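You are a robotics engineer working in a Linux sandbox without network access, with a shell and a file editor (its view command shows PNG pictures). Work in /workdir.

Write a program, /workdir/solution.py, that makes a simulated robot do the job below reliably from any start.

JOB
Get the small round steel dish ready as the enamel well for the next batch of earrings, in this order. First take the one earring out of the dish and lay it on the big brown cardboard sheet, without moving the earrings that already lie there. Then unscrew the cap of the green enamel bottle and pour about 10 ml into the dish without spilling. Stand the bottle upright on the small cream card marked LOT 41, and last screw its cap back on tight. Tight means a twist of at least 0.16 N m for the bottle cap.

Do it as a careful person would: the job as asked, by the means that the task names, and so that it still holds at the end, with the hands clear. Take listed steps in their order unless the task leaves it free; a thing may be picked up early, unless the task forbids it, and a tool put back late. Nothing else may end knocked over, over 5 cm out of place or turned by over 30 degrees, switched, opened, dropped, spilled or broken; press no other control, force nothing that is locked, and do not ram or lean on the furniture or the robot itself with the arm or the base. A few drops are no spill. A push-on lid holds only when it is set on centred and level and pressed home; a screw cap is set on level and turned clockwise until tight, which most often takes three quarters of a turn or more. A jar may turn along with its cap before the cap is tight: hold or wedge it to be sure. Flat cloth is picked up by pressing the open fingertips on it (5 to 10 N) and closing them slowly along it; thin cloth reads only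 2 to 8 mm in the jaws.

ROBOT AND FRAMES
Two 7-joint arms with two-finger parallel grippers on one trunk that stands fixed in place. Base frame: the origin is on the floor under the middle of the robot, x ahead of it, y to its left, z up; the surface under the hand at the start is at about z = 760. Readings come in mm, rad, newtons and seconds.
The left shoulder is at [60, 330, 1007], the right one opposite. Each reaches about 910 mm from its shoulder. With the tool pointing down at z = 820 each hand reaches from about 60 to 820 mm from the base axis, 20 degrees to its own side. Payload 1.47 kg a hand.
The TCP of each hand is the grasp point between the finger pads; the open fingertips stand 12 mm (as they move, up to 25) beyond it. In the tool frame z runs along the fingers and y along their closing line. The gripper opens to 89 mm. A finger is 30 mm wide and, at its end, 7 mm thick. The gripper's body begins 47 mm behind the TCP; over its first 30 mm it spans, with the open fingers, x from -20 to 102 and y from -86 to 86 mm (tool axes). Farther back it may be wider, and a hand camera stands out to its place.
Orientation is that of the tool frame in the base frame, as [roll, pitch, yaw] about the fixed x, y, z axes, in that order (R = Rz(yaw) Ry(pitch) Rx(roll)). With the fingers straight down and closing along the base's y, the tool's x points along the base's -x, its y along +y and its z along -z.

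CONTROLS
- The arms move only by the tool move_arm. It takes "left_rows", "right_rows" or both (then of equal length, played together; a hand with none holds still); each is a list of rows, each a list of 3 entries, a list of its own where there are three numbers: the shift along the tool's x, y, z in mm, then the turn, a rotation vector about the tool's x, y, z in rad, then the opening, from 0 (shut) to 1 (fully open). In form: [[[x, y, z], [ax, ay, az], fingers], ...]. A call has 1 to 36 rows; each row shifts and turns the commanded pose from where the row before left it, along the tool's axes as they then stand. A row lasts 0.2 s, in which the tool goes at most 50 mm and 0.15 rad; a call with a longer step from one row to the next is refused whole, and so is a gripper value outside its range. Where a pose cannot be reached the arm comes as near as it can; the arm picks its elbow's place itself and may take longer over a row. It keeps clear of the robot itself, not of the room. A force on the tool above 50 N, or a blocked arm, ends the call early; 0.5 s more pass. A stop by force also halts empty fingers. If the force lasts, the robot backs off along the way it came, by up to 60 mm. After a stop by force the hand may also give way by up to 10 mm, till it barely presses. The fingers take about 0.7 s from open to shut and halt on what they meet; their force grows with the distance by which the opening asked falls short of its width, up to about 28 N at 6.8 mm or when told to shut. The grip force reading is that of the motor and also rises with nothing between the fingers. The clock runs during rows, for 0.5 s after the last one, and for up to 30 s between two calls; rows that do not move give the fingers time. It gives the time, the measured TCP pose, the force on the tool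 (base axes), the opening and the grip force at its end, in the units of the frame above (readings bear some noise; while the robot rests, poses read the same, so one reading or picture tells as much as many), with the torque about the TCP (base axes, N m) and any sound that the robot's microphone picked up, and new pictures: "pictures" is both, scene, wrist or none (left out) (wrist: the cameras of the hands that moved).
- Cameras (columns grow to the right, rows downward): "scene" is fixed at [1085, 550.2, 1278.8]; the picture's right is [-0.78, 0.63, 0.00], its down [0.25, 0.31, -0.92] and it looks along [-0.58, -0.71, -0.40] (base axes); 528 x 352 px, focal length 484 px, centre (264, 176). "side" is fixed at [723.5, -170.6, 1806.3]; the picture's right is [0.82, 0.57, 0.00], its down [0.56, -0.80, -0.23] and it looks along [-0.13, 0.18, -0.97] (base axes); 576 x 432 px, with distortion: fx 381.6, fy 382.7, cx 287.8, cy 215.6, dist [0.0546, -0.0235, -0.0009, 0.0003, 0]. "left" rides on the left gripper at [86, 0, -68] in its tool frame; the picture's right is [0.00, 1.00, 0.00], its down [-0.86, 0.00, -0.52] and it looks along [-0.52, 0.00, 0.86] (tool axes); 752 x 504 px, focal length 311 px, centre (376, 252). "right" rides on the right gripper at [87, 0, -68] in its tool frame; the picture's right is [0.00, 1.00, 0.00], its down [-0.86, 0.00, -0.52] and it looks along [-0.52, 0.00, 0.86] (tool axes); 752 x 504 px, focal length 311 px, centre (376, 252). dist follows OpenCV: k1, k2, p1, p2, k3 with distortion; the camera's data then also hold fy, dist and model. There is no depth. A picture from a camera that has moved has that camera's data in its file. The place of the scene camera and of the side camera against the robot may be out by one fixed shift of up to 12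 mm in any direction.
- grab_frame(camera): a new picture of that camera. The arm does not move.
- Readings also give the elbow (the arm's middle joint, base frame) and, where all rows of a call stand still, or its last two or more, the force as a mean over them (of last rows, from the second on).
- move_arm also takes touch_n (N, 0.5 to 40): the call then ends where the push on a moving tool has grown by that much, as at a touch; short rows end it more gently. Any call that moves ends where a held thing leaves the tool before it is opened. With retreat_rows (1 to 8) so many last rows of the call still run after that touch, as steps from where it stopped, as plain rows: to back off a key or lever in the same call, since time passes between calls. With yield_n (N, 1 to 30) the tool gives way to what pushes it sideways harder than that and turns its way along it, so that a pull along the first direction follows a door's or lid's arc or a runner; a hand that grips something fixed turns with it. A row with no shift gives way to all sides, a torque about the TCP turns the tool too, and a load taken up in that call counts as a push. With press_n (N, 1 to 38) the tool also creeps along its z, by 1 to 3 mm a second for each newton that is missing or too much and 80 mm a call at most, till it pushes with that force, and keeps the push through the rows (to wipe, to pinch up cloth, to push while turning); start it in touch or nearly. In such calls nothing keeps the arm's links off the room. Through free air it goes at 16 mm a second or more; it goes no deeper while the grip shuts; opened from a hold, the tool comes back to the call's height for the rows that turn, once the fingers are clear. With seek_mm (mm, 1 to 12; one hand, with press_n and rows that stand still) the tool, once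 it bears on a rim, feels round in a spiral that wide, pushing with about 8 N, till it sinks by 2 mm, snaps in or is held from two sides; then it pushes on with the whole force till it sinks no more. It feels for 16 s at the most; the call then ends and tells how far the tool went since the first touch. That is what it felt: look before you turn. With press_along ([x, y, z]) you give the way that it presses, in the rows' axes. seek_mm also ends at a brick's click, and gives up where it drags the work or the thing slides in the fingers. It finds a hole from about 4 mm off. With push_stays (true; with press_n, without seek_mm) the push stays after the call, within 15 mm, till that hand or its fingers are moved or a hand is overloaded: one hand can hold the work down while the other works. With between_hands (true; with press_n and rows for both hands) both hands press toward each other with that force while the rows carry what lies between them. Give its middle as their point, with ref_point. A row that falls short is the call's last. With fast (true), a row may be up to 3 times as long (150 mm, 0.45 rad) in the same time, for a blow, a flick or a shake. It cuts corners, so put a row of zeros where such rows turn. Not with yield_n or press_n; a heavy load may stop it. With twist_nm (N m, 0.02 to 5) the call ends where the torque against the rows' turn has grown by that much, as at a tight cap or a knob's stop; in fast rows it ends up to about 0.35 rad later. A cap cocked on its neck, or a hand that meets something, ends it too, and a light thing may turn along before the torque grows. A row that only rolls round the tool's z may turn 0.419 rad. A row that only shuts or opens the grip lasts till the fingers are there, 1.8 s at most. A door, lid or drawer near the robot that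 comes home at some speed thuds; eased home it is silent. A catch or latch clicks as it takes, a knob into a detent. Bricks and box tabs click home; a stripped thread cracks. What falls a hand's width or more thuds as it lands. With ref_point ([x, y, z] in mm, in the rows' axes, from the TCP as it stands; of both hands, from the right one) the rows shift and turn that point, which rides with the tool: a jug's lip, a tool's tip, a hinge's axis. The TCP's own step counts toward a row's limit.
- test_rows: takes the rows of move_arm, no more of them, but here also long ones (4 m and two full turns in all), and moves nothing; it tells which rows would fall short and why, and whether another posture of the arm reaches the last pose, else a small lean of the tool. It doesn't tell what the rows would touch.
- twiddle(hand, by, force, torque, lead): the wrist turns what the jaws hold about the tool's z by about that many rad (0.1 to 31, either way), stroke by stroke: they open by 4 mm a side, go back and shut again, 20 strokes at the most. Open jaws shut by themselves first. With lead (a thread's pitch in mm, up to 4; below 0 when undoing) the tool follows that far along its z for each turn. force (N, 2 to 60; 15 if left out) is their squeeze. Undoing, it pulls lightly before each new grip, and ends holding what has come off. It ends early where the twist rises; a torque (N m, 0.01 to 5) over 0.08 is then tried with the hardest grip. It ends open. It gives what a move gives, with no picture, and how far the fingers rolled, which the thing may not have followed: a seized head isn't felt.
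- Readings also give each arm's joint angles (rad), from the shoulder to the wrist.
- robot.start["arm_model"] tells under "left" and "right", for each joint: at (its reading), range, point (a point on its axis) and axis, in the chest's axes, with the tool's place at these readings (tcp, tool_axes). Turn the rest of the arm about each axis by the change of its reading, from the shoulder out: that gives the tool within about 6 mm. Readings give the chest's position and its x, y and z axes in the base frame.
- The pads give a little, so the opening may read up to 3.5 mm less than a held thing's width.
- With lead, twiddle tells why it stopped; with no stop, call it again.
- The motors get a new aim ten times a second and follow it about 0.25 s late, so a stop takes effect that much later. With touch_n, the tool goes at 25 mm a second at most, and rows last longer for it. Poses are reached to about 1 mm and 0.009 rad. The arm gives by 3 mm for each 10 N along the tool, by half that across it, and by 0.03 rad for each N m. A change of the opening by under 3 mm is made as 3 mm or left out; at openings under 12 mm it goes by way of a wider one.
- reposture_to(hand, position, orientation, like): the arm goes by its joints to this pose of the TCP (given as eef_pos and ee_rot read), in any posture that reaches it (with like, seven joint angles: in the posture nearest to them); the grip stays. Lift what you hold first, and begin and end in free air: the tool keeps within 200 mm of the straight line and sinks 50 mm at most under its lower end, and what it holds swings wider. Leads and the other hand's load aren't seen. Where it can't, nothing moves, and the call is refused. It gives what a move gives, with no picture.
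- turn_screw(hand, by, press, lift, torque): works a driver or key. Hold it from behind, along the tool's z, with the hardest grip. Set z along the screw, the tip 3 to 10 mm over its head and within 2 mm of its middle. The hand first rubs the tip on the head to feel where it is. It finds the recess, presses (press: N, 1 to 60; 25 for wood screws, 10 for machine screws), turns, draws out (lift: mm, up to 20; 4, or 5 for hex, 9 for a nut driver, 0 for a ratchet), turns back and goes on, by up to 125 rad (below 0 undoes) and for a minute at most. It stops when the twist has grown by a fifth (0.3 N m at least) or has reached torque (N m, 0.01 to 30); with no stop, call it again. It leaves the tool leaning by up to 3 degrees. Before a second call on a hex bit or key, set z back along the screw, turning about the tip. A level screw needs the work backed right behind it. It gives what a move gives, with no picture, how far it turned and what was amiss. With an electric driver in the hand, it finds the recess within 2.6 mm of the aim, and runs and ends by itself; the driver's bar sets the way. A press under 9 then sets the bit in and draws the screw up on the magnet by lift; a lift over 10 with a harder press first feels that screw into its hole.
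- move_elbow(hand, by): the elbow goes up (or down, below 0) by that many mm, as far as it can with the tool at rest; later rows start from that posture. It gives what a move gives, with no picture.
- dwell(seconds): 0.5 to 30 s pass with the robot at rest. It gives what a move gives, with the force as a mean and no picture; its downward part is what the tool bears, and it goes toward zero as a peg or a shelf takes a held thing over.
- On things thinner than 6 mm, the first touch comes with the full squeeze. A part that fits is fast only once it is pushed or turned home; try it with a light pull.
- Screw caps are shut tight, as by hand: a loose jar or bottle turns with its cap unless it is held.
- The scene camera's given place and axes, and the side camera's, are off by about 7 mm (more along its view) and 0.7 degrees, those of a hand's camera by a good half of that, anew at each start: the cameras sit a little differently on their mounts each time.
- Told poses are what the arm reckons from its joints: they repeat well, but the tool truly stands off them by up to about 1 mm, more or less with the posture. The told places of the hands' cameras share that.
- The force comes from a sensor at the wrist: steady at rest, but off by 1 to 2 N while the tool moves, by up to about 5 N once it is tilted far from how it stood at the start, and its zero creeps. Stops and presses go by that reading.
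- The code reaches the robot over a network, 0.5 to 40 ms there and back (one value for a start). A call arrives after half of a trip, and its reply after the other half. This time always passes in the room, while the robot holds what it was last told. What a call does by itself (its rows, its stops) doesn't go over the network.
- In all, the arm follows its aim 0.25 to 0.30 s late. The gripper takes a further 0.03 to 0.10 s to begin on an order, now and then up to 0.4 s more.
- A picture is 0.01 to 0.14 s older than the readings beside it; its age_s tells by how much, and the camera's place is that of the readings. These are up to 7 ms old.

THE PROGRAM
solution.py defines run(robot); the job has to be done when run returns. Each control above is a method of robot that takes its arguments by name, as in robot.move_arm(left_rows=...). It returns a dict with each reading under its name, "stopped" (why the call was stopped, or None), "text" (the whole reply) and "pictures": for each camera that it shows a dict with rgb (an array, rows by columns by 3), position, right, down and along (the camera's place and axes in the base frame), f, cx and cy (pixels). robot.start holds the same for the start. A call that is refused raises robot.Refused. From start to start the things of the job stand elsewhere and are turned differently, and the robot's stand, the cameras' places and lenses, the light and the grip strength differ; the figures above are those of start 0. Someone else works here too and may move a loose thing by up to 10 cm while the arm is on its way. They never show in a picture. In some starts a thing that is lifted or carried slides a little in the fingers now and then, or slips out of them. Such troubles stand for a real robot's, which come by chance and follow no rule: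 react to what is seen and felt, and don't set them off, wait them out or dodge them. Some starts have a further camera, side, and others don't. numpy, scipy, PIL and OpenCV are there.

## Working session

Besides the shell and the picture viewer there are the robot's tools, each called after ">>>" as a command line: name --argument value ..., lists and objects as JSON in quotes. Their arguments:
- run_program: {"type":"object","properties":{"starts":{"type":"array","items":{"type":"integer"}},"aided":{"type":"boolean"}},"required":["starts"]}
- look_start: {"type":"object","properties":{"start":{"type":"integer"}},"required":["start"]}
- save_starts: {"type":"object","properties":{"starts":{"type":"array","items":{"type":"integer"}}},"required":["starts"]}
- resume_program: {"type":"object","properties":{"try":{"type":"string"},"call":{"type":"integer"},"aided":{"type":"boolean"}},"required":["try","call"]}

Start 0 reads:
clock: 0.0
left_eef_pos: [422.7, 189.1, 1074.5]
left_ee_rot: [3.141, 0.0, 3.14]
left_wrist_force: [0.0, 0.0, 0.0]
left_moment: [0.0, 0.0, 0.0]
left_opening: 88.8
left_finger_force: 0.1
left_joint angles: [0.672, -0.314, -0.253, 2.042, -0.079, 1.407, -2.698]
left_elbow: [35.0, 366.9, 1301.0]
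right_eef_pos: [356.6, -162.3, 1118.4]
right_ee_rot: [3.14, 0.0, 3.14]
right_wrist_force: [0.0, 0.0, 0.0]
right_moment: [0.0, 0.0, 0.0]
right_opening: 88.8
right_finger_force: 0.1
right_joint angles: [1.131, -0.511, -0.442, 2.03, -0.209, 1.58, -2.4]
right_elbow: [37.0, -432.0, 1286.1]
chest position: [-0.2, 0.1, 1007.0]
chest axes: [[1.0, 0.0, 0.0], [0.0, 1.0, 0.0], [0.0, 0.0, 1.0]]
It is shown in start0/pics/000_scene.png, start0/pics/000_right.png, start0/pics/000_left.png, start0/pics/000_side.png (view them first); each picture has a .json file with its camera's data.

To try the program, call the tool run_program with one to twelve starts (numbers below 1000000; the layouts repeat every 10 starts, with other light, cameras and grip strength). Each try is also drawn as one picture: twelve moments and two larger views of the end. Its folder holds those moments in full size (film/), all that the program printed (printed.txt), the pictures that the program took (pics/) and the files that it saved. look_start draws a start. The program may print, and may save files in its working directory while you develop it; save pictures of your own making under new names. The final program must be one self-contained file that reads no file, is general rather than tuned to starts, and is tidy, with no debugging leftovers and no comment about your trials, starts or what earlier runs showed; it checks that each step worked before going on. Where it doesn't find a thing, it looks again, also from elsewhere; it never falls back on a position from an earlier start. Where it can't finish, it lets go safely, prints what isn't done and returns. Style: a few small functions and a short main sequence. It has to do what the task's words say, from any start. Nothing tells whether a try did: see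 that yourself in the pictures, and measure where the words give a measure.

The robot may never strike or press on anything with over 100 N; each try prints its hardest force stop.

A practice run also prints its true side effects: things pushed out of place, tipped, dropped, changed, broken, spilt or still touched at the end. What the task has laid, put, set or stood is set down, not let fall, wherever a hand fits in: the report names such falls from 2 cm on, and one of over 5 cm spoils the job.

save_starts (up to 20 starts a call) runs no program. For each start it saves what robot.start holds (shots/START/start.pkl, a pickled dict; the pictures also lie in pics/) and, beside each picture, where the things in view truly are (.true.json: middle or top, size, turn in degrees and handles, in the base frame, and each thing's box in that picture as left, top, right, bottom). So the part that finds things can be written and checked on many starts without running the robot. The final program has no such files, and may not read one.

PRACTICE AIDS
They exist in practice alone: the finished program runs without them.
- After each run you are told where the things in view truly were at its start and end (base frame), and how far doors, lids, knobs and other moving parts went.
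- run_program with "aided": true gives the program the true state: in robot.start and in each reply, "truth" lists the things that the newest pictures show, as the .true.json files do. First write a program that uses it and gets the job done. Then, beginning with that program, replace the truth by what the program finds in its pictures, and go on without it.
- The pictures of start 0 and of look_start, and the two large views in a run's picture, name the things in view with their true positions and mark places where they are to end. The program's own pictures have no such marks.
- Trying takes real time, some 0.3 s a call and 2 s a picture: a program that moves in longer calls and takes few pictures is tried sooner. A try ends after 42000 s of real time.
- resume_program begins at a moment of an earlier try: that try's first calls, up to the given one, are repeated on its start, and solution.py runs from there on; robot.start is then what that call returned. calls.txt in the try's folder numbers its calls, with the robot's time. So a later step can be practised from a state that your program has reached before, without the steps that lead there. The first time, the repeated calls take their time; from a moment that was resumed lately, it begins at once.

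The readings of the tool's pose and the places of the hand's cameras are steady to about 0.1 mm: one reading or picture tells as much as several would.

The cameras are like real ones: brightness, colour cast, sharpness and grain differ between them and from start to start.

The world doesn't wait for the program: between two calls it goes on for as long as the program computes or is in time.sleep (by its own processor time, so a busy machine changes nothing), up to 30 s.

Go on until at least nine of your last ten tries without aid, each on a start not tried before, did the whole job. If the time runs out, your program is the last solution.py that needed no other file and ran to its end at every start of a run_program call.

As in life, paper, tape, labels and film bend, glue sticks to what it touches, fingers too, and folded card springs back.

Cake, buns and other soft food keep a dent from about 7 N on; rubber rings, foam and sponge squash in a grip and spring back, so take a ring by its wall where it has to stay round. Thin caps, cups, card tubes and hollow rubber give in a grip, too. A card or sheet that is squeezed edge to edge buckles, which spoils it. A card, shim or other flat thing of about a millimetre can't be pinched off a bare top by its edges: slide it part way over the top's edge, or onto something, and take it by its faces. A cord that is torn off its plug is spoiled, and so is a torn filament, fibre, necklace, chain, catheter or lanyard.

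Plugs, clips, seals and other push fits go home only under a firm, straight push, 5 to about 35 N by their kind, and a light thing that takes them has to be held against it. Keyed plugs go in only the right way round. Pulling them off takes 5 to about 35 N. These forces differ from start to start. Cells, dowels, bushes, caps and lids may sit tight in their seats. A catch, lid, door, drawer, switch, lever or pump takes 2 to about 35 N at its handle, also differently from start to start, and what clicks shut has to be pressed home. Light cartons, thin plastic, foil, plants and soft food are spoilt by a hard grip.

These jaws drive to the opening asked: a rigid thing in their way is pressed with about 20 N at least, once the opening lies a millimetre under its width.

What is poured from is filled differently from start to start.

```bash
cd /workdir; ls -laR . | head -50; cat start0/pics/*.json; nproc; free -g; python3 -V
```

```text
.:
total 16
drwxr-xr-x  4 agent agent 4096 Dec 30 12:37 .
drwxr-xr-x 22 root  root  4096 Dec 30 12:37 ..
drwxr-xr-x  2 agent agent 4096 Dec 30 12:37 pics
drwxr-xr-x  3 agent agent 4096 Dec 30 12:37 start0

./pics:
total 8
drwxr-xr-x 2 agent agent 4096 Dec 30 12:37 .
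drwxr-xr-x 4 agent agent 4096 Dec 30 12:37 ..

./start0:
total 12
drwxr-xr-x 3 agent agent 4096 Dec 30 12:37 .
drwxr-xr-x 4 agent agent 4096 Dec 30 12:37 ..
drwxr-xr-x 2 agent agent 4096 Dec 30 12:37 pics

./start0/pics:
total 1752
drwxr-xr-x 2 agent agent   4096 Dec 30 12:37 .
drwxr-xr-x 3 agent agent   4096 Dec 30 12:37 ..
-rw-r--r-- 1 agent agent    195 Jan  1  1970 000_left.json
-rw-r--r-- 1 agent agent 492708 Jan  1  1970 000_left.png
-rw-r--r-- 1 agent agent    195 Jan  1  1970 000_right.json
-rw-r--r-- 1 agent agent 549898 Jan  1  1970 000_right.png
-rw-r--r-- 1 agent agent    195 Jan  1  1970 000_scene.json
-rw-r--r-- 1 agent agent 308189 Jan  1  1970 000_scene.png
-rw-r--r-- 1 agent agent    275 Jan  1  1970 000_side.json
-rw-r--r-- 1 agent agent 406470 Jan  1  1970 000_side.png
{"position": [336.5, 188.6, 1143.8], "right": [0.0015, 1.0, -0.0001], "down": [0.8569, -0.0012, 0.5154], "along": [0.5154, -0.0009, -0.8569], "f": 311.1, "cx": 376.0, "cy": 252.0, "age_s": 0.024}{"position": [270.1, -162.2, 1186.3], "right": [0.0023, 1.0, 0.0008], "down": [0.8564, -0.0024, 0.5162], "along": [0.5163, -0.0005, -0.8564], "f": 311.1, "cx": 376.0, "cy": 252.0, "age_s": 0.045}{"position": [1085.0, 550.2, 1278.8], "right": [-0.7762, 0.6304, 0.0], "down": [0.2494, 0.307, -0.9184], "along": [-0.579, -0.7129, -0.3956], "f": 483.6, "cx": 264.0, "cy": 176.0, "age_s": 0.116}{"position": [723.5, -170.6, 1806.3], "right": [0.8185, 0.5745, 0.0], "down": [0.5598, -0.7974, -0.2254], "along": [-0.1295, 0.1845, -0.9743], "f": 381.6, "cx": 287.8, "cy": 215.6, "fy": 382.7, "dist": [0.0546, -0.0235, -0.0009, 0.0003, 0], "model": "radial", "age_s": 0.086}2
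               total        used        free      shared  buff/cache   available
Mem:               3           0           3           0           0           3
Swap:              0           0           0
Python 3.13.15
```

View /workdir/start0/pics/000_scene.png

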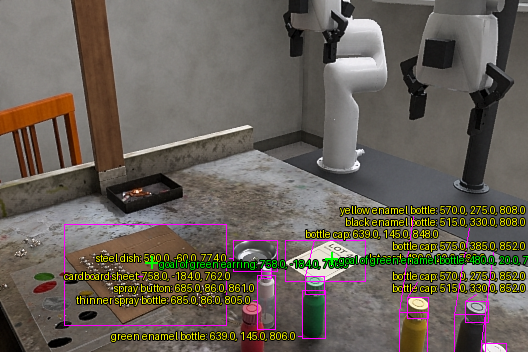

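View /workdir/start0/pics/000_right.png

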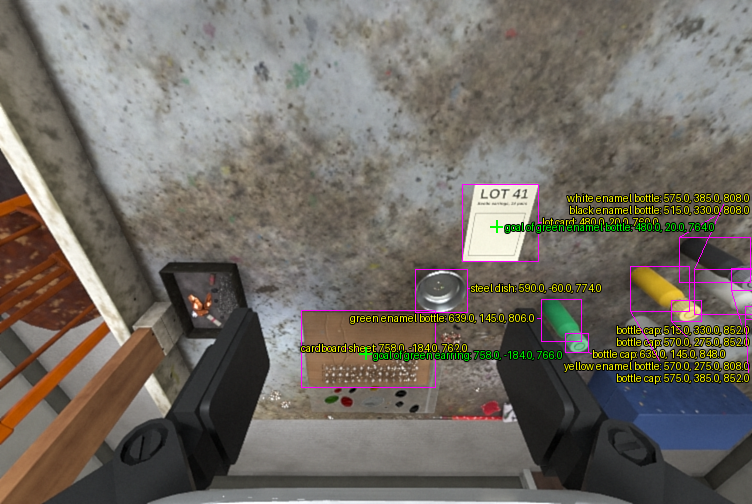

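View /workdir/start0/pics/000_left.png

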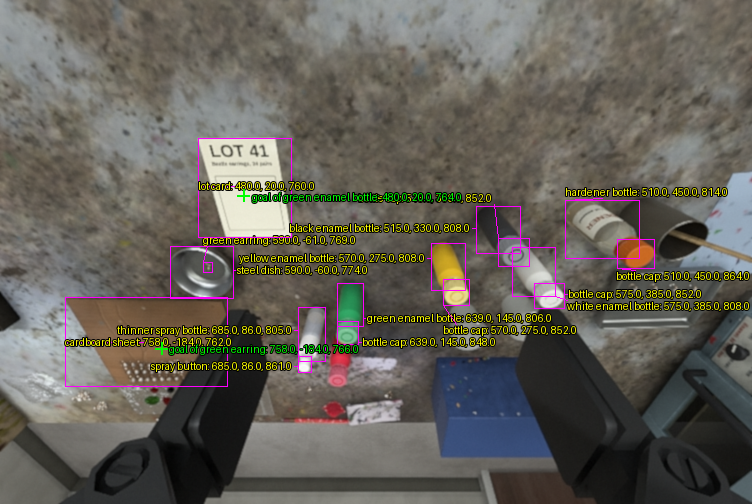

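View /workdir/start0/pics/000_side.png

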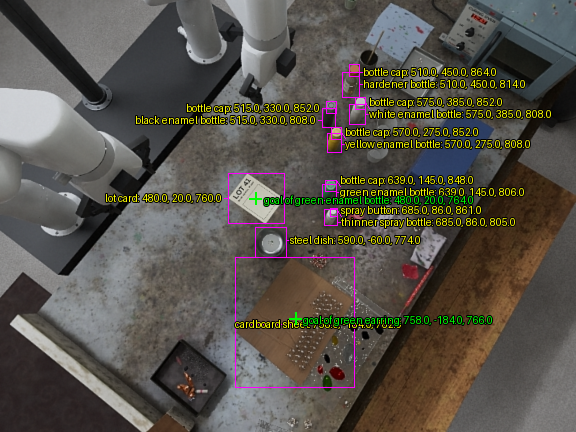

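>>> save_starts --starts '[0,1,2,3,4,5,6,7,8,9,10,11,12,13,14,15,16,17,18,19]'

```text
shots/0: start.pkl, pics/000_scene.true.json, pics/000_right.true.json, pics/000_left.true.json, pics/000_side.true.json
shots/1: start.pkl, pics/000_scene.true.json, pics/000_right.true.json, pics/000_left.true.json, pics/000_side.true.json
shots/2: start.pkl, pics/000_scene.true.json, pics/000_right.true.json, pics/000_left.true.json, pics/000_side.true.json
shots/3: start.pkl, pics/000_scene.true.json, pics/000_right.true.json, pics/000_left.true.json, pics/000_side.true.json
shots/4: start.pkl, pics/000_scene.true.json, pics/000_right.true.json, pics/000_left.true.json, pics/000_side.true.json
shots/5: start.pkl, pics/000_scene.true.json, pics/000_right.true.json, pics/000_left.true.json, pics/000_side.true.json
shots/6: start.pkl, pics/000_scene.true.json, pics/000_right.true.json, pics/000_left.true.json, pics/000_side.true.json
shots/7: start.pkl, pics/000_scene.true.json, pics/000_right.true.json, pics/000_left.true.json, pics/000_side.true.json
shots/8: start.pkl, pics/000_scene.true.json, pics/000_right.true.json, pics/000_left.true.json, pics/000_side.true.json
shots/9: start.pkl, pics/000_scene.true.json, pics/000_right.true.json, pics/000_left.true.json, pics/000_side.true.json
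shots/10: start.pkl, pics/000_scene.true.json, pics/000_right.true.json, pics/000_left.true.json, pics/000_side.true.json
shots/11: start.pkl, pics/000_scene.true.json, pics/000_right.true.json, pics/000_left.true.json, pics/000_side.true.json
shots/12: start.pkl, pics/000_scene.true.json, pics/000_right.true.json, pics/000_left.true.json, pics/000_side.true.json
shots/13: start.pkl, pics/000_scene.true.json, pics/000_right.true.json, pics/000_left.true.json, pics/000_side.true.json
shots/14: start.pkl, pics/000_scene.true.json, pics/000_right.true.json, pics/000_left.true.json, pics/000_side.true.json
shots/15: start.pkl, pics/000_scene.true.json, pics/000_right.true.json, pics/000_left.true.json, pics/000_side.true.json
shots/16: start.pkl, pics/000_scene.true.json, pics/000_right.true.json, pics/000_left.true.json, pics/000_side.true.json
shots/17: start.pkl, pics/000_scene.true.json, pics/000_right.true.json, pics/000_left.true.json, pics/000_side.true.json
shots/18: start.pkl, pics/000_scene.true.json, pics/000_right.true.json, pics/000_left.true.json, pics/000_side.true.json
shots/19: start.pkl, pics/000_scene.true.json, pics/000_right.true.json, pics/000_left.true.json, pics/000_side.true.json
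```

```bash
cd /workdir; ls -R shots | head -40
```

```text
shots:
0
1
10
11
12
13
14
15
16
17
18
19
2
3
4
5
6
7
8
9

shots/0:
pics
start.pkl

shots/0/pics:
000_left.json
000_left.png
000_left.true.json
000_right.json
000_right.png
000_right.true.json
000_scene.json
000_scene.png
000_scene.true.json
000_side.json
000_side.png
000_side.true.json
```

```bash
cd /workdir; cat shots/0/pics/000_left.true.json; echo; python3 -c "
import pickle
d=pickle.load(open('shots/0/start.pkl','rb'))
for k,v in d.items():
    if k=='pictures':
        for c,p in v.items(): print(c,{a:(b.shape if hasattr(b,'shape') else b) for a,b in p.items()})
    else: print(k,':',v)
"
```

```text
{"time_s": 0.0, "things": [{"name": "green earring", "centre": [590.0, -61.0, 769.0], "size": [15.0, 17.0, 6.0], "yaw": 90.0, "tilt": 14, "foot_top_z": [764.0, 774.0], "box": [203, 262, 212, 272]}, {"name": "cardboard sheet", "centre": [758.0, -184.0, 762.0], "size": [257.0, 213.0, 3.0], "yaw": 90.0, "tilt": 0, "foot_top_z": [760.0, 764.0], "box": [65, 297, 227, 386]}, {"name": "green enamel bottle", "centre": [639.0, 145.0, 806.0], "size": [33.0, 33.0, 92.0], "yaw": -72.0, "tilt": 0, "foot_top_z": [760.0, 852.0], "box": [337, 283, 363, 326]}, {"name": "steel dish", "centre": [590.0, -60.0, 774.0], "size": [84.0, 82.0, 27.0], "yaw": 90.0, "tilt": 0, "foot_top_z": [760.0, 787.0], "box": [170, 246, 233, 298]}, {"name": "lot card", "centre": [480.0, 20.0, 760.0], "size": [90.0, 130.0, 1.0], "yaw": 90.0, "tilt": 0, "foot_top_z": [760.0, 761.0], "box": [198, 138, 291, 237]}, {"name": "bottle cap", "centre": [515.0, 330.0, 852.0], "size": [27.0, 27.0, 15.0], "yaw": 90.0, "tilt": 0, "foot_top_z": [844.0, 859.0], "box": [498, 238, 529, 266]}, {"name": "bottle cap", "centre": [570.0, 275.0, 852.0], "size": [27.0, 27.0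, 15.0], "yaw": 90.0, "tilt": 0, "foot_top_z": [844.0, 859.0], "box": [443, 279, 469, 305]}, {"name": "bottle cap", "centre": [639.0, 145.0, 848.0], "size": [27.0, 27.0, 15.0], "yaw": -72.0, "tilt": 0, "foot_top_z": [840.0, 855.0], "box": [337, 321, 358, 344]}, {"name": "black enamel bottle", "centre": [515.0, 330.0, 808.0], "size": [32.0, 32.0, 96.0], "yaw": 90.0, "tilt": 0, "foot_top_z": [760.0, 856.0], "box": [476, 206, 520, 253]}, {"name": "yellow enamel bottle", "centre": [570.0, 275.0, 808.0], "size": [32.0, 32.0, 96.0], "yaw": 90.0, "tilt": 0, "foot_top_z": [760.0, 856.0], "box": [431, 243, 465, 290]}, {"name": "bottle cap", "centre": [575.0, 385.0, 852.0], "size": [27.0, 27.0, 15.0], "yaw": 90.0, "tilt": 0, "foot_top_z": [844.0, 859.0], "box": [534, 283, 564, 308]}, {"name": "bottle cap", "centre": [510.0, 450.0, 864.0], "size": [27.0, 27.0, 15.0], "yaw": -90.0, "tilt": 0, "foot_top_z": [856.0, 871.0], "box": [617, 239, 654, 268]}, {"name": "spray button", "centre": [685.0, 86.0, 861.0], "moves": "slides", "axis": [0.0, 0.0, -1.0], "now": -0.0, "shut_open": [0.0, 5.0], "box": [298, 356, 311, 372]}, {"name": "white enamel bottle", "centre": [575.0, 385.0, 808.0], "size": [32.0, 32.0, 96.0], "yaw": 90.0, "tilt": 0, "foot_top_z": [760.0, 856.0], "box": [512, 247, 555, 296]}, {"name": "hardener bottle", "centre": [510.0, 450.0, 814.0], "size": [38.0, 38.0, 108.0], "yaw": -90.0, "tilt": 0, "foot_top_z": [760.0, 868.0], "box": [565, 200, 639, 258]}, {"name": "thinner spray bottle", "centre": [685.0, 86.0, 805.0], "size": [27.0, 27.0, 90.0], "yaw": 30.0, "tilt": 0, "foot_top_z": [760.0, 850.0], "box": [298, 307, 325, 361]}]}
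stopped : None
text : clock: 0.0
left_eef_pos: [422.7, 189.1, 1074.5]
left_ee_rot: [3.141, 0.0, 3.14]
left_wrist_force: [0.0, 0.0, 0.0]
left_moment: [0.0, 0.0, 0.0]
left_opening: 88.8
left_finger_force: 0.1
left_joint angles: [0.672, -0.314, -0.253, 2.042, -0.079, 1.407, -2.698]
left_elbow: [35.0, 366.9, 1301.0]
right_eef_pos: [356.6, -162.3, 1118.4]
right_ee_rot: [3.14, 0.0, 3.14]
right_wrist_force: [0.0, 0.0, 0.0]
right_moment: [0.0, 0.0, 0.0]
right_opening: 88.8
right_finger_force: 0.1
right_joint angles: [1.131, -0.511, -0.442, 2.03, -0.209, 1.58, -2.4]
right_elbow: [37.0, -432.0, 1286.1]
chest position: [-0.2, 0.1, 1007.0]
chest axes: [[1.0, 0.0, 0.0], [0.0, 1.0, 0.0], [0.0, 0.0, 1.0]]
clock : 0.0
left_eef_pos : [422.7, 189.1, 1074.5]
left_ee_rot : [3.141, 0.0, 3.14]
left_wrist_force : [0.0, 0.0, 0.0]
left_moment : [0.0, 0.0, 0.0]
left_opening : 88.8
left_finger_force : 0.1
left_joint angles : [0.672, -0.314, -0.253, 2.042, -0.079, 1.407, -2.698]
left_elbow : [35.0, 366.9, 1301.0]
right_eef_pos : [356.6, -162.3, 1118.4]
right_ee_rot : [3.14, 0.0, 3.14]
right_wrist_force : [0.0, 0.0, 0.0]
right_moment : [0.0, 0.0, 0.0]
right_opening : 88.8
right_finger_force : 0.1
right_joint angles : [1.131, -0.511, -0.442, 2.03, -0.209, 1.58, -2.4]
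right_elbow : [37.0, -432.0, 1286.1]
chest position : [-0.2, 0.1, 1007.0]
chest axes : [[1.0, 0.0, 0.0], [0.0, 1.0, 0.0], [0.0, 0.0, 1.0]]
scene {'position': (3,), 'right': (3,), 'down': (3,), 'along': (3,), 'f': 483.6, 'cx': 264.0, 'cy': 176.0, 'age_s': 0.116, 'rgb': (352, 528, 3)}
right {'position': (3,), 'right': (3,), 'down': (3,), 'along': (3,), 'f': 311.1, 'cx': 376.0, 'cy': 252.0, 'age_s': 0.045, 'rgb': (504, 752, 3)}
left {'position': (3,), 'right': (3,), 'down': (3,), 'along': (3,), 'f': 311.1, 'cx': 376.0, 'cy': 252.0, 'age_s': 0.024, 'rgb': (504, 752, 3)}
side {'position': (3,), 'right': (3,), 'down': (3,), 'along': (3,), 'f': 381.6, 'cx': 287.8, 'cy': 215.6, 'fy': 382.7, 'dist': (5,), 'model': 'radial', 'age_s': 0.086, 'rgb': (432, 576, 3)}
arm_model : {'left': {'at': [0.67195, -0.31451, -0.25272, 2.04169, -0.07889, 1.40656, -2.69898], 'range': [[-3.05433, 3.05433], [-2.02458, 2.05949], [-3.05433, 3.05433], [-0.05236, 3.15905], [-3.05433, 3.05433], [-1.65806, 3.10669], [-3.05433, 3.05433]], 'point': [[60.0, 330.0, 0.0], [60.0, 330.0, 0.0], [-10.9, 386.4, 278.6], [35.1, 366.6, 294.4], [354.2, 221.5, 314.2], [354.2, 221.5, 314.2], [422.8, 188.9, 217.1]], 'axis': [[0.0, 0.0, -1.0], [0.6225, 0.7826, 0.0], [0.2421, -0.1926, -0.951], [0.4167, 0.9058, -0.0773], [-0.8907, 0.4238, 0.1645], [0.4297, 0.903, 0.0004], [0.0008, -0.0008, 1.0]], 'slides': [False, False, False, False, False, False, False], 'tcp': [422.7, 189.0, 67.3], 'tool_axes': [[-1.0, 0.0015, 0.0008], [0.0015, 1.0, 0.0008], [-0.0008, 0.0008, -1.0]]}, 'right': {'at': [1.13132, -0.51173, -0.44139, 2.02999, -0.20961, 1.58005, -2.4007], 'range': [[-3.05433, 3.05433], [-2.02458, 2.05949], [-3.05433, 3.05433], [-0.05236, 3.15905], [-3.05433, 3.05433], [-1.65806, 3.10669], [-3.05433, 3.05433]], 'point': [[60.0,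 -330.0, 0.0], [60.0, -330.0, 0.0], [-1.0, -459.9, 255.5], [36.9, -431.9, 278.7], [300.5, -213.9, 358.1], [300.5, -213.9, 358.1], [356.7, -162.6, 261.2]], 'axis': [[0.0, 0.0, 1.0], [-0.905, 0.4254, 0.0], [-0.2083, -0.4432, 0.8719], [-0.6598, 0.7217, 0.2092], [0.7395, 0.6731, 0.0104], [-0.6731, 0.7395, 0.0011], [0.0002, 0.0016, -1.0]], 'slides': [False, False, False, False, False, False, False], 'tcp': [356.7, -162.4, 111.4], 'tool_axes': [[-1.0, 0.0025, -0.0002], [0.0025, 1.0, 0.0016], [0.0002, 0.0016, -1.0]]}}
```

```bash
cd /workdir; python3 -c "
import pickle,json,glob
for s in range(20):
    d=pickle.load(open(f'shots/{s}/start.pkl','rb'))
    print(s,list(d['pictures']),d['left_eef_pos'],d['right_eef_pos'], d['pictures']['left']['f'], d['pictures']['left']['rgb'].shape)
"; python3 -c "import cv2,scipy,numpy;print(cv2.__version__,scipy.__version__,numpy.__version__)"; pip list 2>/dev/null
```

```text
0 ['scene', 'right', 'left', 'side'] [422.7, 189.1, 1074.5] [356.6, -162.3, 1118.4] 311.1 (504, 752, 3)
1 ['scene', 'right', 'left', 'side'] [406.1, 221.9, 1053.2] [364.8, -141.5, 1096.3] 311.1 (504, 752, 3)
2 ['scene', 'right', 'left', 'side'] [370.1, 129.1, 1134.7] [419.9, -194.4, 1033.2] 311.1 (504, 752, 3)
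3 ['scene', 'right', 'left', 'side'] [368.1, 133.7, 1089.1] [444.2, -674.6, 1007.7] 311.1 (504, 752, 3)
4 ['scene', 'right', 'left', 'side'] [376.5, 107.5, 1104.6] [449.6, -214.0, 1079.4] 311.1 (504, 752, 3)
5 ['scene', 'right', 'left', 'side'] [427.8, 177.0, 1028.8] [418.9, -196.2, 1031.7] 311.1 (504, 752, 3)
6 ['scene', 'right', 'left', 'side'] [398.4, 235.2, 1081.1] [358.7, -157.3, 1093.2] 311.1 (504, 752, 3)
7 ['scene', 'right', 'left', 'side'] [420.3, 193.8, 1070.6] [378.3, -100.5, 1097.6] 311.1 (504, 752, 3)
8 ['scene', 'right', 'left', 'side'] [425.6, 250.7, 1048.0] [446.2, -123.7, 1048.1] 311.1 (504, 752, 3)
9 ['scene', 'right', 'left', 'side'] [400.8, 233.0, 1045.0] [379.7, -96.4, 1093.3] 311.1 (504, 752, 3)
10 ['scene', 'right', 'left', 'side'] [432.7, 164.3, 1072.7] [434.3, -160.2, 1055.2] 311.1 (504, 752, 3)
11 ['scene', 'right', 'left', 'side'] [355.2, 163.3, 1102.1] [377.2, -105.3, 1099.1] 311.1 (504, 752, 3)
12 ['scene', 'right', 'left', 'side'] [434.3, 159.5, 1050.8] [415.6, -204.8, 1051.5] 311.1 (504, 752, 3)
13 ['scene', 'right', 'left', 'side'] [423.9, 185.8, 1080.1] [429.2, -172.9, 1041.7] 311.1 (504, 752, 3)
14 ['scene', 'right', 'left', 'side'] [375.4, 110.7, 1091.7] [427.9, -177.7, 1050.9] 311.1 (504, 752, 3)
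15 ['scene', 'right', 'left', 'side'] [372.5, 121.5, 1125.6] [419.9, -193.4, 1033.5] 311.1 (504, 752, 3)
16 ['scene', 'right', 'left', 'side'] [338.2, 197.5, 1132.2] [379.7, -97.6, 1072.4] 311.1 (504, 752, 3)
17 ['scene', 'right', 'left', 'side'] [407.6, 220.4, 1057.1] [367.5, -134.2, 1123.8] 311.1 (504, 752, 3)
18 ['scene', 'right', 'left', 'side'] [406.6, 220.3, 1077.0] [378.8, -101.6, 1083.0] 311.1 (504, 752, 3)
19 ['scene', 'right', 'left', 'side'] [397.7, 236.6, 1039.4] [484.2, -109.1, 1034.3] 311.1 (504, 752, 3)
4.12.0 1.16.1 2.3.5
```

```bash
cd /workdir; cat > truth.py <<'E'
import json,glob
def truth(s):
    T={}
    for f in sorted(glob.glob(f'shots/{s}/pics/*.true.json')):
        for t in json.load(open(f))['things']:
            T[(t['name'],tuple(t['centre']))]=t
    return list(T.values())
if __name__=='__main__':
    for s in range(20):
        print('---',s)
        for t in sorted(truth(s),key=lambda t:t['name']):
            if t['name'] in('bottle cap','spray button'): continue
            if s>=10 and t['name'] not in ('green earring','green enamel bottle','steel dish','lot card','cardboard sheet'): continue
            print('  ',t['name'],t['centre'],t.get('size'),t.get('yaw'),t.get('tilt'),t.get('foot_top_z'))
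E
python3 truth.py
```

```text
--- 0
   black enamel bottle [515.0, 330.0, 808.0] [32.0, 32.0, 96.0] 90.0 0 [760.0, 856.0]
   cardboard sheet [758.0, -184.0, 762.0] [257.0, 213.0, 3.0] 90.0 0 [760.0, 764.0]
   green earring [590.0, -61.0, 769.0] [15.0, 17.0, 6.0] 90.0 14 [764.0, 774.0]
   green enamel bottle [639.0, 145.0, 806.0] [33.0, 33.0, 92.0] -72.0 0 [760.0, 852.0]
   hardener bottle [510.0, 450.0, 814.0] [38.0, 38.0, 108.0] -90.0 0 [760.0, 868.0]
   lot card [480.0, 20.0, 760.0] [90.0, 130.0, 1.0] 90.0 0 [760.0, 761.0]
   steel dish [590.0, -60.0, 774.0] [84.0, 82.0, 27.0] 90.0 0 [760.0, 787.0]
   thinner spray bottle [685.0, 86.0, 805.0] [27.0, 27.0, 90.0] 30.0 0 [760.0, 850.0]
   white enamel bottle [575.0, 385.0, 808.0] [32.0, 32.0, 96.0] 90.0 0 [760.0, 856.0]
   yellow enamel bottle [570.0, 275.0, 808.0] [32.0, 32.0, 96.0] 90.0 0 [760.0, 856.0]
--- 1
   black enamel bottle [565.0, 330.0, 808.0] [32.0, 32.0, 96.0] 90.0 0 [760.0, 856.0]
   cardboard sheet [808.0, -183.0, 762.0] [257.0, 213.0, 3.0] 90.0 0 [760.0, 764.0]
   green earring [640.0, -60.0, 769.0] [15.0, 17.0, 6.0] 90.0 14 [764.0, 774.0]
   green enamel bottle [718.0, 210.0, 806.0] [33.0, 33.0, 92.0] 7.0 0 [760.0, 852.0]
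   hardener bottle [560.0, 450.0, 814.0] [38.0, 38.0, 108.0] -90.0 0 [760.0, 868.0]
   lot card [532.0, 69.0, 760.0] [90.0, 130.0, 1.0] -114.0 0 [760.0, 761.0]
   steel dish [640.0, -60.0, 774.0] [84.0, 82.0, 27.0] 90.0 0 [760.0, 787.0]
   white enamel bottle [625.0, 385.0, 808.0] [32.0, 32.0, 96.0] 90.0 0 [760.0, 856.0]
   wooden stirrer [565.0, 547.0, 828.0] [9.0, 4.0, 140.0] 90.0 27 [764.0, 892.0]
   yellow enamel bottle [620.0, 275.0, 808.0] [32.0, 32.0, 96.0] 90.0 0 [760.0, 856.0]
--- 2
   black ashtray [621.0, -453.0, 774.0] [114.0, 150.0, 29.0] 89.0 0 [760.0, 789.0]
   black enamel bottle [515.0, 330.0, 808.0] [32.0, 32.0, 96.0] 90.0 0 [760.0, 856.0]
   cardboard sheet [758.0, -183.0, 762.0] [257.0, 213.0, 3.0] 90.0 0 [760.0, 764.0]
   cigarette butt [575.0, -440.0, 767.0] [24.0, 8.0, 6.0] -20.0 0 [764.0, 770.0]
   green earring [590.0, -60.0, 769.0] [15.0, 17.0, 6.0] 90.0 14 [764.0, 774.0]
   green enamel bottle [802.0, 65.0, 806.0] [33.0, 33.0, 92.0] -55.0 0 [760.0, 852.0]
   lot card [483.0, -7.0, 760.0] [90.0, 130.0, 1.0] 8.0 0 [760.0, 761.0]
   lump of char [602.0, -445.0, 767.0] [12.0, 10.0, 6.0] 90.0 0 [764.0, 770.0]
   steel dish [590.0, -60.0, 774.0] [84.0, 82.0, 27.0] 90.0 0 [760.0, 787.0]
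   twisted foil scrap [624.0, -462.0, 768.0] [19.0, 39.0, 9.0] 90.0 0 [764.0, 773.0]
   yellow enamel bottle [570.0, 275.0, 808.0] [32.0, 32.0, 96.0] 90.0 0 [760.0, 856.0]
--- 3
   black ashtray [671.0, -503.0, 774.0] [114.0, 150.0, 29.0] 89.0 0 [760.0, 789.0]
   black enamel bottle [565.0, 280.0, 808.0] [32.0, 32.0, 96.0] 90.0 0 [760.0, 856.0]
   cardboard sheet [808.0, -233.0, 762.0] [257.0, 213.0, 3.0] 90.0 0 [760.0, 764.0]
   cigarette butt [625.0, -490.0, 767.0] [24.0, 8.0, 6.0] -20.0 0 [764.0, 770.0]
   cigarette butt [718.0, -514.0, 767.0] [30.0, 8.0, 6.0] 36.0 0 [764.0, 770.0]
   green enamel bottle [875.0, 190.0, 806.0] [33.0, 33.0, 92.0] -125.0 0 [760.0, 852.0]
   lot card [530.0, -30.0, 760.0] [90.0, 130.0, 1.0] 90.0 0 [760.0, 761.0]
   lump of char [652.0, -495.0, 767.0] [12.0, 10.0, 6.0] 90.0 0 [764.0, 770.0]
   steel dish [640.0, -110.0, 774.0] [84.0, 82.0, 27.0] 90.0 0 [760.0, 787.0]
   twisted foil scrap [676.0, -533.0, 769.0] [19.0, 32.0, 11.0] 90.0 0 [764.0, 775.0]
   twisted foil scrap [674.0, -512.0, 768.0] [19.0, 39.0, 9.0] 90.0 0 [764.0, 773.0]
   twisted foil scrap [703.0, -534.0, 768.0] [31.0, 20.0, 9.0] 90.0 0 [764.0, 773.0]
   yellow enamel bottle [620.0, 225.0, 808.0] [32.0, 32.0, 96.0] 90.0 0 [760.0, 856.0]
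--- 4
   black enamel bottle [515.0, 280.0, 808.0] [32.0, 32.0, 96.0] 90.0 0 [760.0, 856.0]
   cardboard sheet [758.0, -233.0, 762.0] [257.0, 213.0, 3.0] 90.0 0 [760.0, 764.0]
   cigarette butt [575.0, -490.0, 767.0] [24.0, 8.0, 6.0] -20.0 0 [764.0, 770.0]
   green earring [590.0, -110.0, 769.0] [15.0, 17.0, 6.0] 90.0 14 [764.0, 774.0]
   green enamel bottle [828.0, 103.0, 806.0] [33.0, 33.0, 92.0] -35.0 0 [760.0, 852.0]
   hardener bottle [510.0, 400.0, 814.0] [38.0, 38.0, 108.0] -90.0 0 [760.0, 868.0]
   lot card [471.0, 1.0, 760.0] [90.0, 130.0, 1.0] 84.0 0 [760.0, 761.0]
   steel dish [590.0, -110.0, 774.0] [84.0, 82.0, 27.0] 90.0 0 [760.0, 787.0]
   thinner spray bottle [685.0, 37.0, 805.0] [27.0, 27.0, 90.0] 30.0 0 [760.0, 850.0]
   white enamel bottle [575.0, 335.0, 808.0] [32.0, 32.0, 96.0] 90.0 0 [760.0, 856.0]
   yellow enamel bottle [570.0, 225.0, 808.0] [32.0, 32.0, 96.0] 90.0 0 [760.0, 856.0]
--- 5
   black enamel bottle [515.0, 280.0, 808.0] [32.0, 32.0, 96.0] 90.0 0 [760.0, 856.0]
   cardboard sheet [758.0, -233.0, 762.0] [257.0, 213.0, 3.0] 90.0 0 [760.0, 764.0]
   green earring [590.0, -110.0, 769.0] [15.0, 17.0, 6.0] 90.0 14 [764.0, 774.0]
   green enamel bottle [887.0, 88.0, 806.0] [33.0, 33.0, 92.0] 13.0 0 [760.0, 852.0]
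   hardener bottle [510.0, 400.0, 814.0] [38.0, 38.0, 108.0] -90.0 0 [760.0, 868.0]
   lot card [471.0, 8.0, 760.0] [90.0, 130.0, 1.0] -178.0 0 [760.0, 761.0]
   mixing cup [685.0, 270.0, 786.0] [56.0, 55.0, 52.0] 90.0 0 [760.0, 812.0]
   steel dish [590.0, -110.0, 774.0] [84.0, 82.0, 27.0] 90.0 0 [760.0, 787.0]
   thinner spray bottle [685.0, 37.0, 805.0] [27.0, 27.0, 90.0] 30.0 0 [760.0, 850.0]
   white enamel bottle [575.0, 335.0, 808.0] [32.0, 32.0, 96.0] 90.0 0 [760.0, 856.0]
   yellow enamel bottle [570.0, 225.0, 808.0] [32.0, 32.0, 96.0] 90.0 0 [760.0, 856.0]
--- 6
   black enamel bottle [515.0, 330.0, 808.0] [32.0, 32.0, 96.0] 90.0 0 [760.0, 856.0]
   cardboard sheet [758.0, -184.0, 762.0] [257.0, 213.0, 3.0] 90.0 0 [760.0, 764.0]
   green earring [590.0, -61.0, 769.0] [15.0, 17.0, 6.0] 90.0 14 [764.0, 774.0]
   green enamel bottle [818.0, 239.0, 806.0] [33.0, 33.0, 92.0] -128.0 0 [760.0, 852.0]
   hardener bottle [510.0, 450.0, 814.0] [38.0, 38.0, 108.0] -90.0 0 [760.0, 868.0]
   lot card [488.0, -102.0, 760.0] [90.0, 130.0, 1.0] 0.0 0 [760.0, 761.0]
   mixing cup [685.0, 320.0, 786.0] [56.0, 55.0, 52.0] 90.0 0 [760.0, 812.0]
   steel dish [590.0, -60.0, 774.0] [84.0, 82.0, 27.0] 90.0 0 [760.0, 787.0]
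   white enamel bottle [575.0, 385.0, 808.0] [32.0, 32.0, 96.0] 90.0 0 [760.0, 856.0]
   wooden stirrer [515.0, 547.0, 828.0] [9.0, 4.0, 140.0] 90.0 27 [764.0, 892.0]
   yellow enamel bottle [570.0, 275.0, 808.0] [32.0, 32.0, 96.0] 90.0 0 [760.0, 856.0]
--- 7
   black enamel bottle [565.0, 330.0, 808.0] [32.0, 32.0, 96.0] 90.0 0 [760.0, 856.0]
   cardboard sheet [808.0, -184.0, 762.0] [257.0, 213.0, 3.0] 90.0 0 [760.0, 764.0]
   green earring [640.0, -61.0, 769.0] [15.0, 17.0, 6.0] 90.0 14 [764.0, 774.0]
   green enamel bottle [542.0, 141.0, 806.0] [33.0, 33.0, 92.0] -92.0 0 [760.0, 852.0]
   hardener bottle [560.0, 450.0, 814.0] [38.0, 38.0, 108.0] -90.0 0 [760.0, 868.0]
   lot card [542.0, 58.0, 760.0] [90.0, 130.0, 1.0] -104.0 0 [760.0, 761.0]
   steel dish [640.0, -60.0, 774.0] [84.0, 82.0, 27.0] 90.0 0 [760.0, 787.0]
   thinner spray bottle [735.0, 86.0, 805.0] [27.0, 27.0, 90.0] 30.0 0 [760.0, 850.0]
   white enamel bottle [625.0, 385.0, 808.0] [32.0, 32.0, 96.0] 90.0 0 [760.0, 856.0]
   yellow enamel bottle [620.0, 275.0, 808.0] [32.0, 32.0, 96.0] 90.0 0 [760.0, 856.0]
--- 8
   black enamel bottle [515.0, 330.0, 808.0] [32.0, 32.0, 96.0] 90.0 0 [760.0, 856.0]
   cardboard sheet [758.0, -184.0, 762.0] [257.0, 213.0, 3.0] 90.0 0 [760.0, 764.0]
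   green earring [590.0, -61.0, 769.0] [15.0, 17.0, 6.0] 90.0 14 [764.0, 774.0]
   green enamel bottle [587.0, 220.0, 806.0] [33.0, 33.0, 92.0] 35.0 0 [760.0, 852.0]
   hardener bottle [510.0, 450.0, 814.0] [38.0, 38.0, 108.0] -90.0 0 [760.0, 868.0]
   lot card [480.0, 20.0, 760.0] [90.0, 130.0, 1.0] 90.0 0 [760.0, 761.0]
   mixing cup [685.0, 320.0, 786.0] [56.0, 55.0, 52.0] 90.0 0 [760.0, 812.0]
   steel dish [590.0, -60.0, 774.0] [84.0, 82.0, 27.0] 90.0 0 [760.0, 787.0]
   white enamel bottle [575.0, 385.0, 808.0] [32.0, 32.0, 96.0] 90.0 0 [760.0, 856.0]
   yellow enamel bottle [570.0, 275.0, 808.0] [32.0, 32.0, 96.0] 90.0 0 [760.0, 856.0]
--- 9
   black enamel bottle [515.0, 380.0, 808.0] [32.0, 32.0, 96.0] 90.0 0 [760.0, 856.0]
   cardboard sheet [758.0, -134.0, 762.0] [257.0, 213.0, 3.0] 90.0 0 [760.0, 764.0]
   green earring [590.0, -11.0, 769.0] [15.0, 17.0, 6.0] 90.0 14 [764.0, 774.0]
   green enamel bottle [677.0, 252.0, 806.0] [33.0, 33.0, 92.0] 153.0 0 [760.0, 852.0]
   hardener bottle [510.0, 500.0, 814.0] [38.0, 38.0, 108.0] -90.0 0 [760.0, 868.0]
   lot card [511.0, 104.0, 760.0] [90.0, 130.0, 1.0] 76.0 0 [760.0, 761.0]
   steel dish [590.0, -10.0, 774.0] [84.0, 82.0, 27.0] 90.0 0 [760.0, 787.0]
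   thinner spray bottle [685.0, 136.0, 805.0] [27.0, 27.0, 90.0] 30.0 0 [760.0, 850.0]
   white enamel bottle [575.0, 435.0, 808.0] [32.0, 32.0, 96.0] 90.0 0 [760.0, 856.0]
   yellow enamel bottle [570.0, 325.0, 808.0] [32.0, 32.0, 96.0] 90.0 0 [760.0, 856.0]
--- 10
   cardboard sheet [758.0, -183.0, 762.0] [257.0, 213.0, 3.0] 90.0 0 [760.0, 764.0]
   green earring [590.0, -60.0, 769.0] [15.0, 17.0, 6.0] 90.0 14 [764.0, 774.0]
   green enamel bottle [639.0, 145.0, 806.0] [33.0, 33.0, 92.0] -72.0 0 [760.0, 852.0]
   lot card [480.0, 20.0, 760.0] [90.0, 130.0, 1.0] 90.0 0 [760.0, 761.0]
   steel dish [590.0, -60.0, 774.0] [84.0, 82.0, 27.0] 90.0 0 [760.0, 787.0]
--- 11
   cardboard sheet [808.0, -183.0, 762.0] [257.0, 213.0, 3.0] 90.0 0 [760.0, 764.0]
   green enamel bottle [718.0, 210.0, 806.0] [33.0, 33.0, 92.0] 7.0 0 [760.0, 852.0]
   lot card [532.0, 69.0, 760.0] [90.0, 130.0, 1.0] -114.0 0 [760.0, 761.0]
   steel dish [640.0, -60.0, 774.0] [84.0, 82.0, 27.0] 90.0 0 [760.0, 787.0]
--- 12
   cardboard sheet [758.0, -183.0, 762.0] [257.0, 213.0, 3.0] 90.0 0 [760.0, 764.0]
   green earring [590.0, -60.0, 769.0] [15.0, 17.0, 6.0] 90.0 14 [764.0, 774.0]
   green enamel bottle [802.0, 65.0, 806.0] [33.0, 33.0, 92.0] -55.0 0 [760.0, 852.0]
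   lot card [483.0, -7.0, 760.0] [90.0, 130.0, 1.0] 8.0 0 [760.0, 761.0]
   steel dish [590.0, -60.0, 774.0] [84.0, 82.0, 27.0] 90.0 0 [760.0, 787.0]
--- 13
   cardboard sheet [808.0, -233.0, 762.0] [257.0, 213.0, 3.0] 90.0 0 [760.0, 764.0]
   green enamel bottle [875.0, 190.0, 806.0] [33.0, 33.0, 92.0] -125.0 0 [760.0, 852.0]
   lot card [530.0, -30.0, 760.0] [90.0, 130.0, 1.0] 90.0 0 [760.0, 761.0]
   steel dish [640.0, -110.0, 774.0] [84.0, 82.0, 27.0] 90.0 0 [760.0, 787.0]
--- 14
   cardboard sheet [758.0, -233.0, 762.0] [257.0, 213.0, 3.0] 90.0 0 [760.0, 764.0]
   green earring [590.0, -110.0, 769.0] [15.0, 17.0, 6.0] 90.0 14 [764.0, 774.0]
   green enamel bottle [828.0, 103.0, 806.0] [33.0, 33.0, 92.0] -35.0 0 [760.0, 852.0]
   lot card [471.0, 1.0, 760.0] [90.0, 130.0, 1.0] 84.0 0 [760.0, 761.0]
   steel dish [590.0, -110.0, 774.0] [84.0, 82.0, 27.0] 90.0 0 [760.0, 787.0]
--- 15
   cardboard sheet [758.0, -233.0, 762.0] [257.0, 213.0, 3.0] 90.0 0 [760.0, 764.0]
   green earring [590.0, -110.0, 769.0] [15.0, 17.0, 6.0] 90.0 14 [764.0, 774.0]
   green enamel bottle [887.0, 88.0, 806.0] [33.0, 33.0, 92.0] 13.0 0 [760.0, 852.0]
   lot card [471.0, 8.0, 760.0] [90.0, 130.0, 1.0] -178.0 0 [760.0, 761.0]
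   steel dish [590.0, -110.0, 774.0] [84.0, 82.0, 27.0] 90.0 0 [760.0, 787.0]
--- 16
   cardboard sheet [758.0, -183.0, 762.0] [257.0, 213.0, 3.0] 90.0 0 [760.0, 764.0]
   green enamel bottle [818.0, 239.0, 806.0] [33.0, 33.0, 92.0] -128.0 0 [760.0, 852.0]
   lot card [488.0, -102.0, 760.0] [90.0, 130.0, 1.0] 0.0 0 [760.0, 761.0]
   steel dish [590.0, -60.0, 774.0] [84.0, 82.0, 27.0] 90.0 0 [760.0, 787.0]
--- 17
   cardboard sheet [808.0, -184.0, 762.0] [257.0, 213.0, 3.0] 90.0 0 [760.0, 764.0]
   green earring [640.0, -61.0, 769.0] [15.0, 17.0, 6.0] 90.0 14 [764.0, 774.0]
   green enamel bottle [542.0, 141.0, 806.0] [33.0, 33.0, 92.0] -92.0 0 [760.0, 852.0]
   lot card [542.0, 58.0, 760.0] [90.0, 130.0, 1.0] -104.0 0 [760.0, 761.0]
   steel dish [640.0, -60.0, 774.0] [84.0, 82.0, 27.0] 90.0 0 [760.0, 787.0]
--- 18
   cardboard sheet [758.0, -183.0, 762.0] [257.0, 213.0, 3.0] 90.0 0 [760.0, 764.0]
   green earring [590.0, -60.0, 769.0] [15.0, 17.0, 6.0] 90.0 14 [764.0, 774.0]
   green enamel bottle [587.0, 220.0, 806.0] [33.0, 33.0, 92.0] 35.0 0 [760.0, 852.0]
   lot card [480.0, 20.0, 760.0] [90.0, 130.0, 1.0] 90.0 0 [760.0, 761.0]
   steel dish [590.0, -60.0, 774.0] [84.0, 82.0, 27.0] 90.0 0 [760.0, 787.0]
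--- 19
   cardboard sheet [758.0, -134.0, 762.0] [257.0, 213.0, 3.0] 90.0 0 [760.0, 764.0]
   green earring [590.0, -11.0, 769.0] [15.0, 17.0, 6.0] 90.0 14 [764.0, 774.0]
   green enamel bottle [677.0, 252.0, 806.0] [33.0, 33.0, 92.0] 153.0 0 [760.0, 852.0]
   lot card [511.0, 104.0, 760.0] [90.0, 130.0, 1.0] 76.0 0 [760.0, 761.0]
   steel dish [590.0, -10.0, 774.0] [84.0, 82.0, 27.0] 90.0 0 [760.0, 787.0]
```

```bash
cd /workdir; mkdir -p v; python3 -c "
import pickle,cv2,numpy as np
for name,ss in (('a',range(0,4)),('b',range(4,8)),('c',range(8,12))):
    rows=[]
    for s in ss:
        d=pickle.load(open(f'shots/{s}/start.pkl','rb'))['pictures']
        rows.append(np.hstack([d['left']['rgb'],cv2.resize(d['side']['rgb'],(672,504))]))
    cv2.imwrite(f'v/{name}.png',np.vstack(rows)[:,:,::-1])
"
```

```text
(no output)
```

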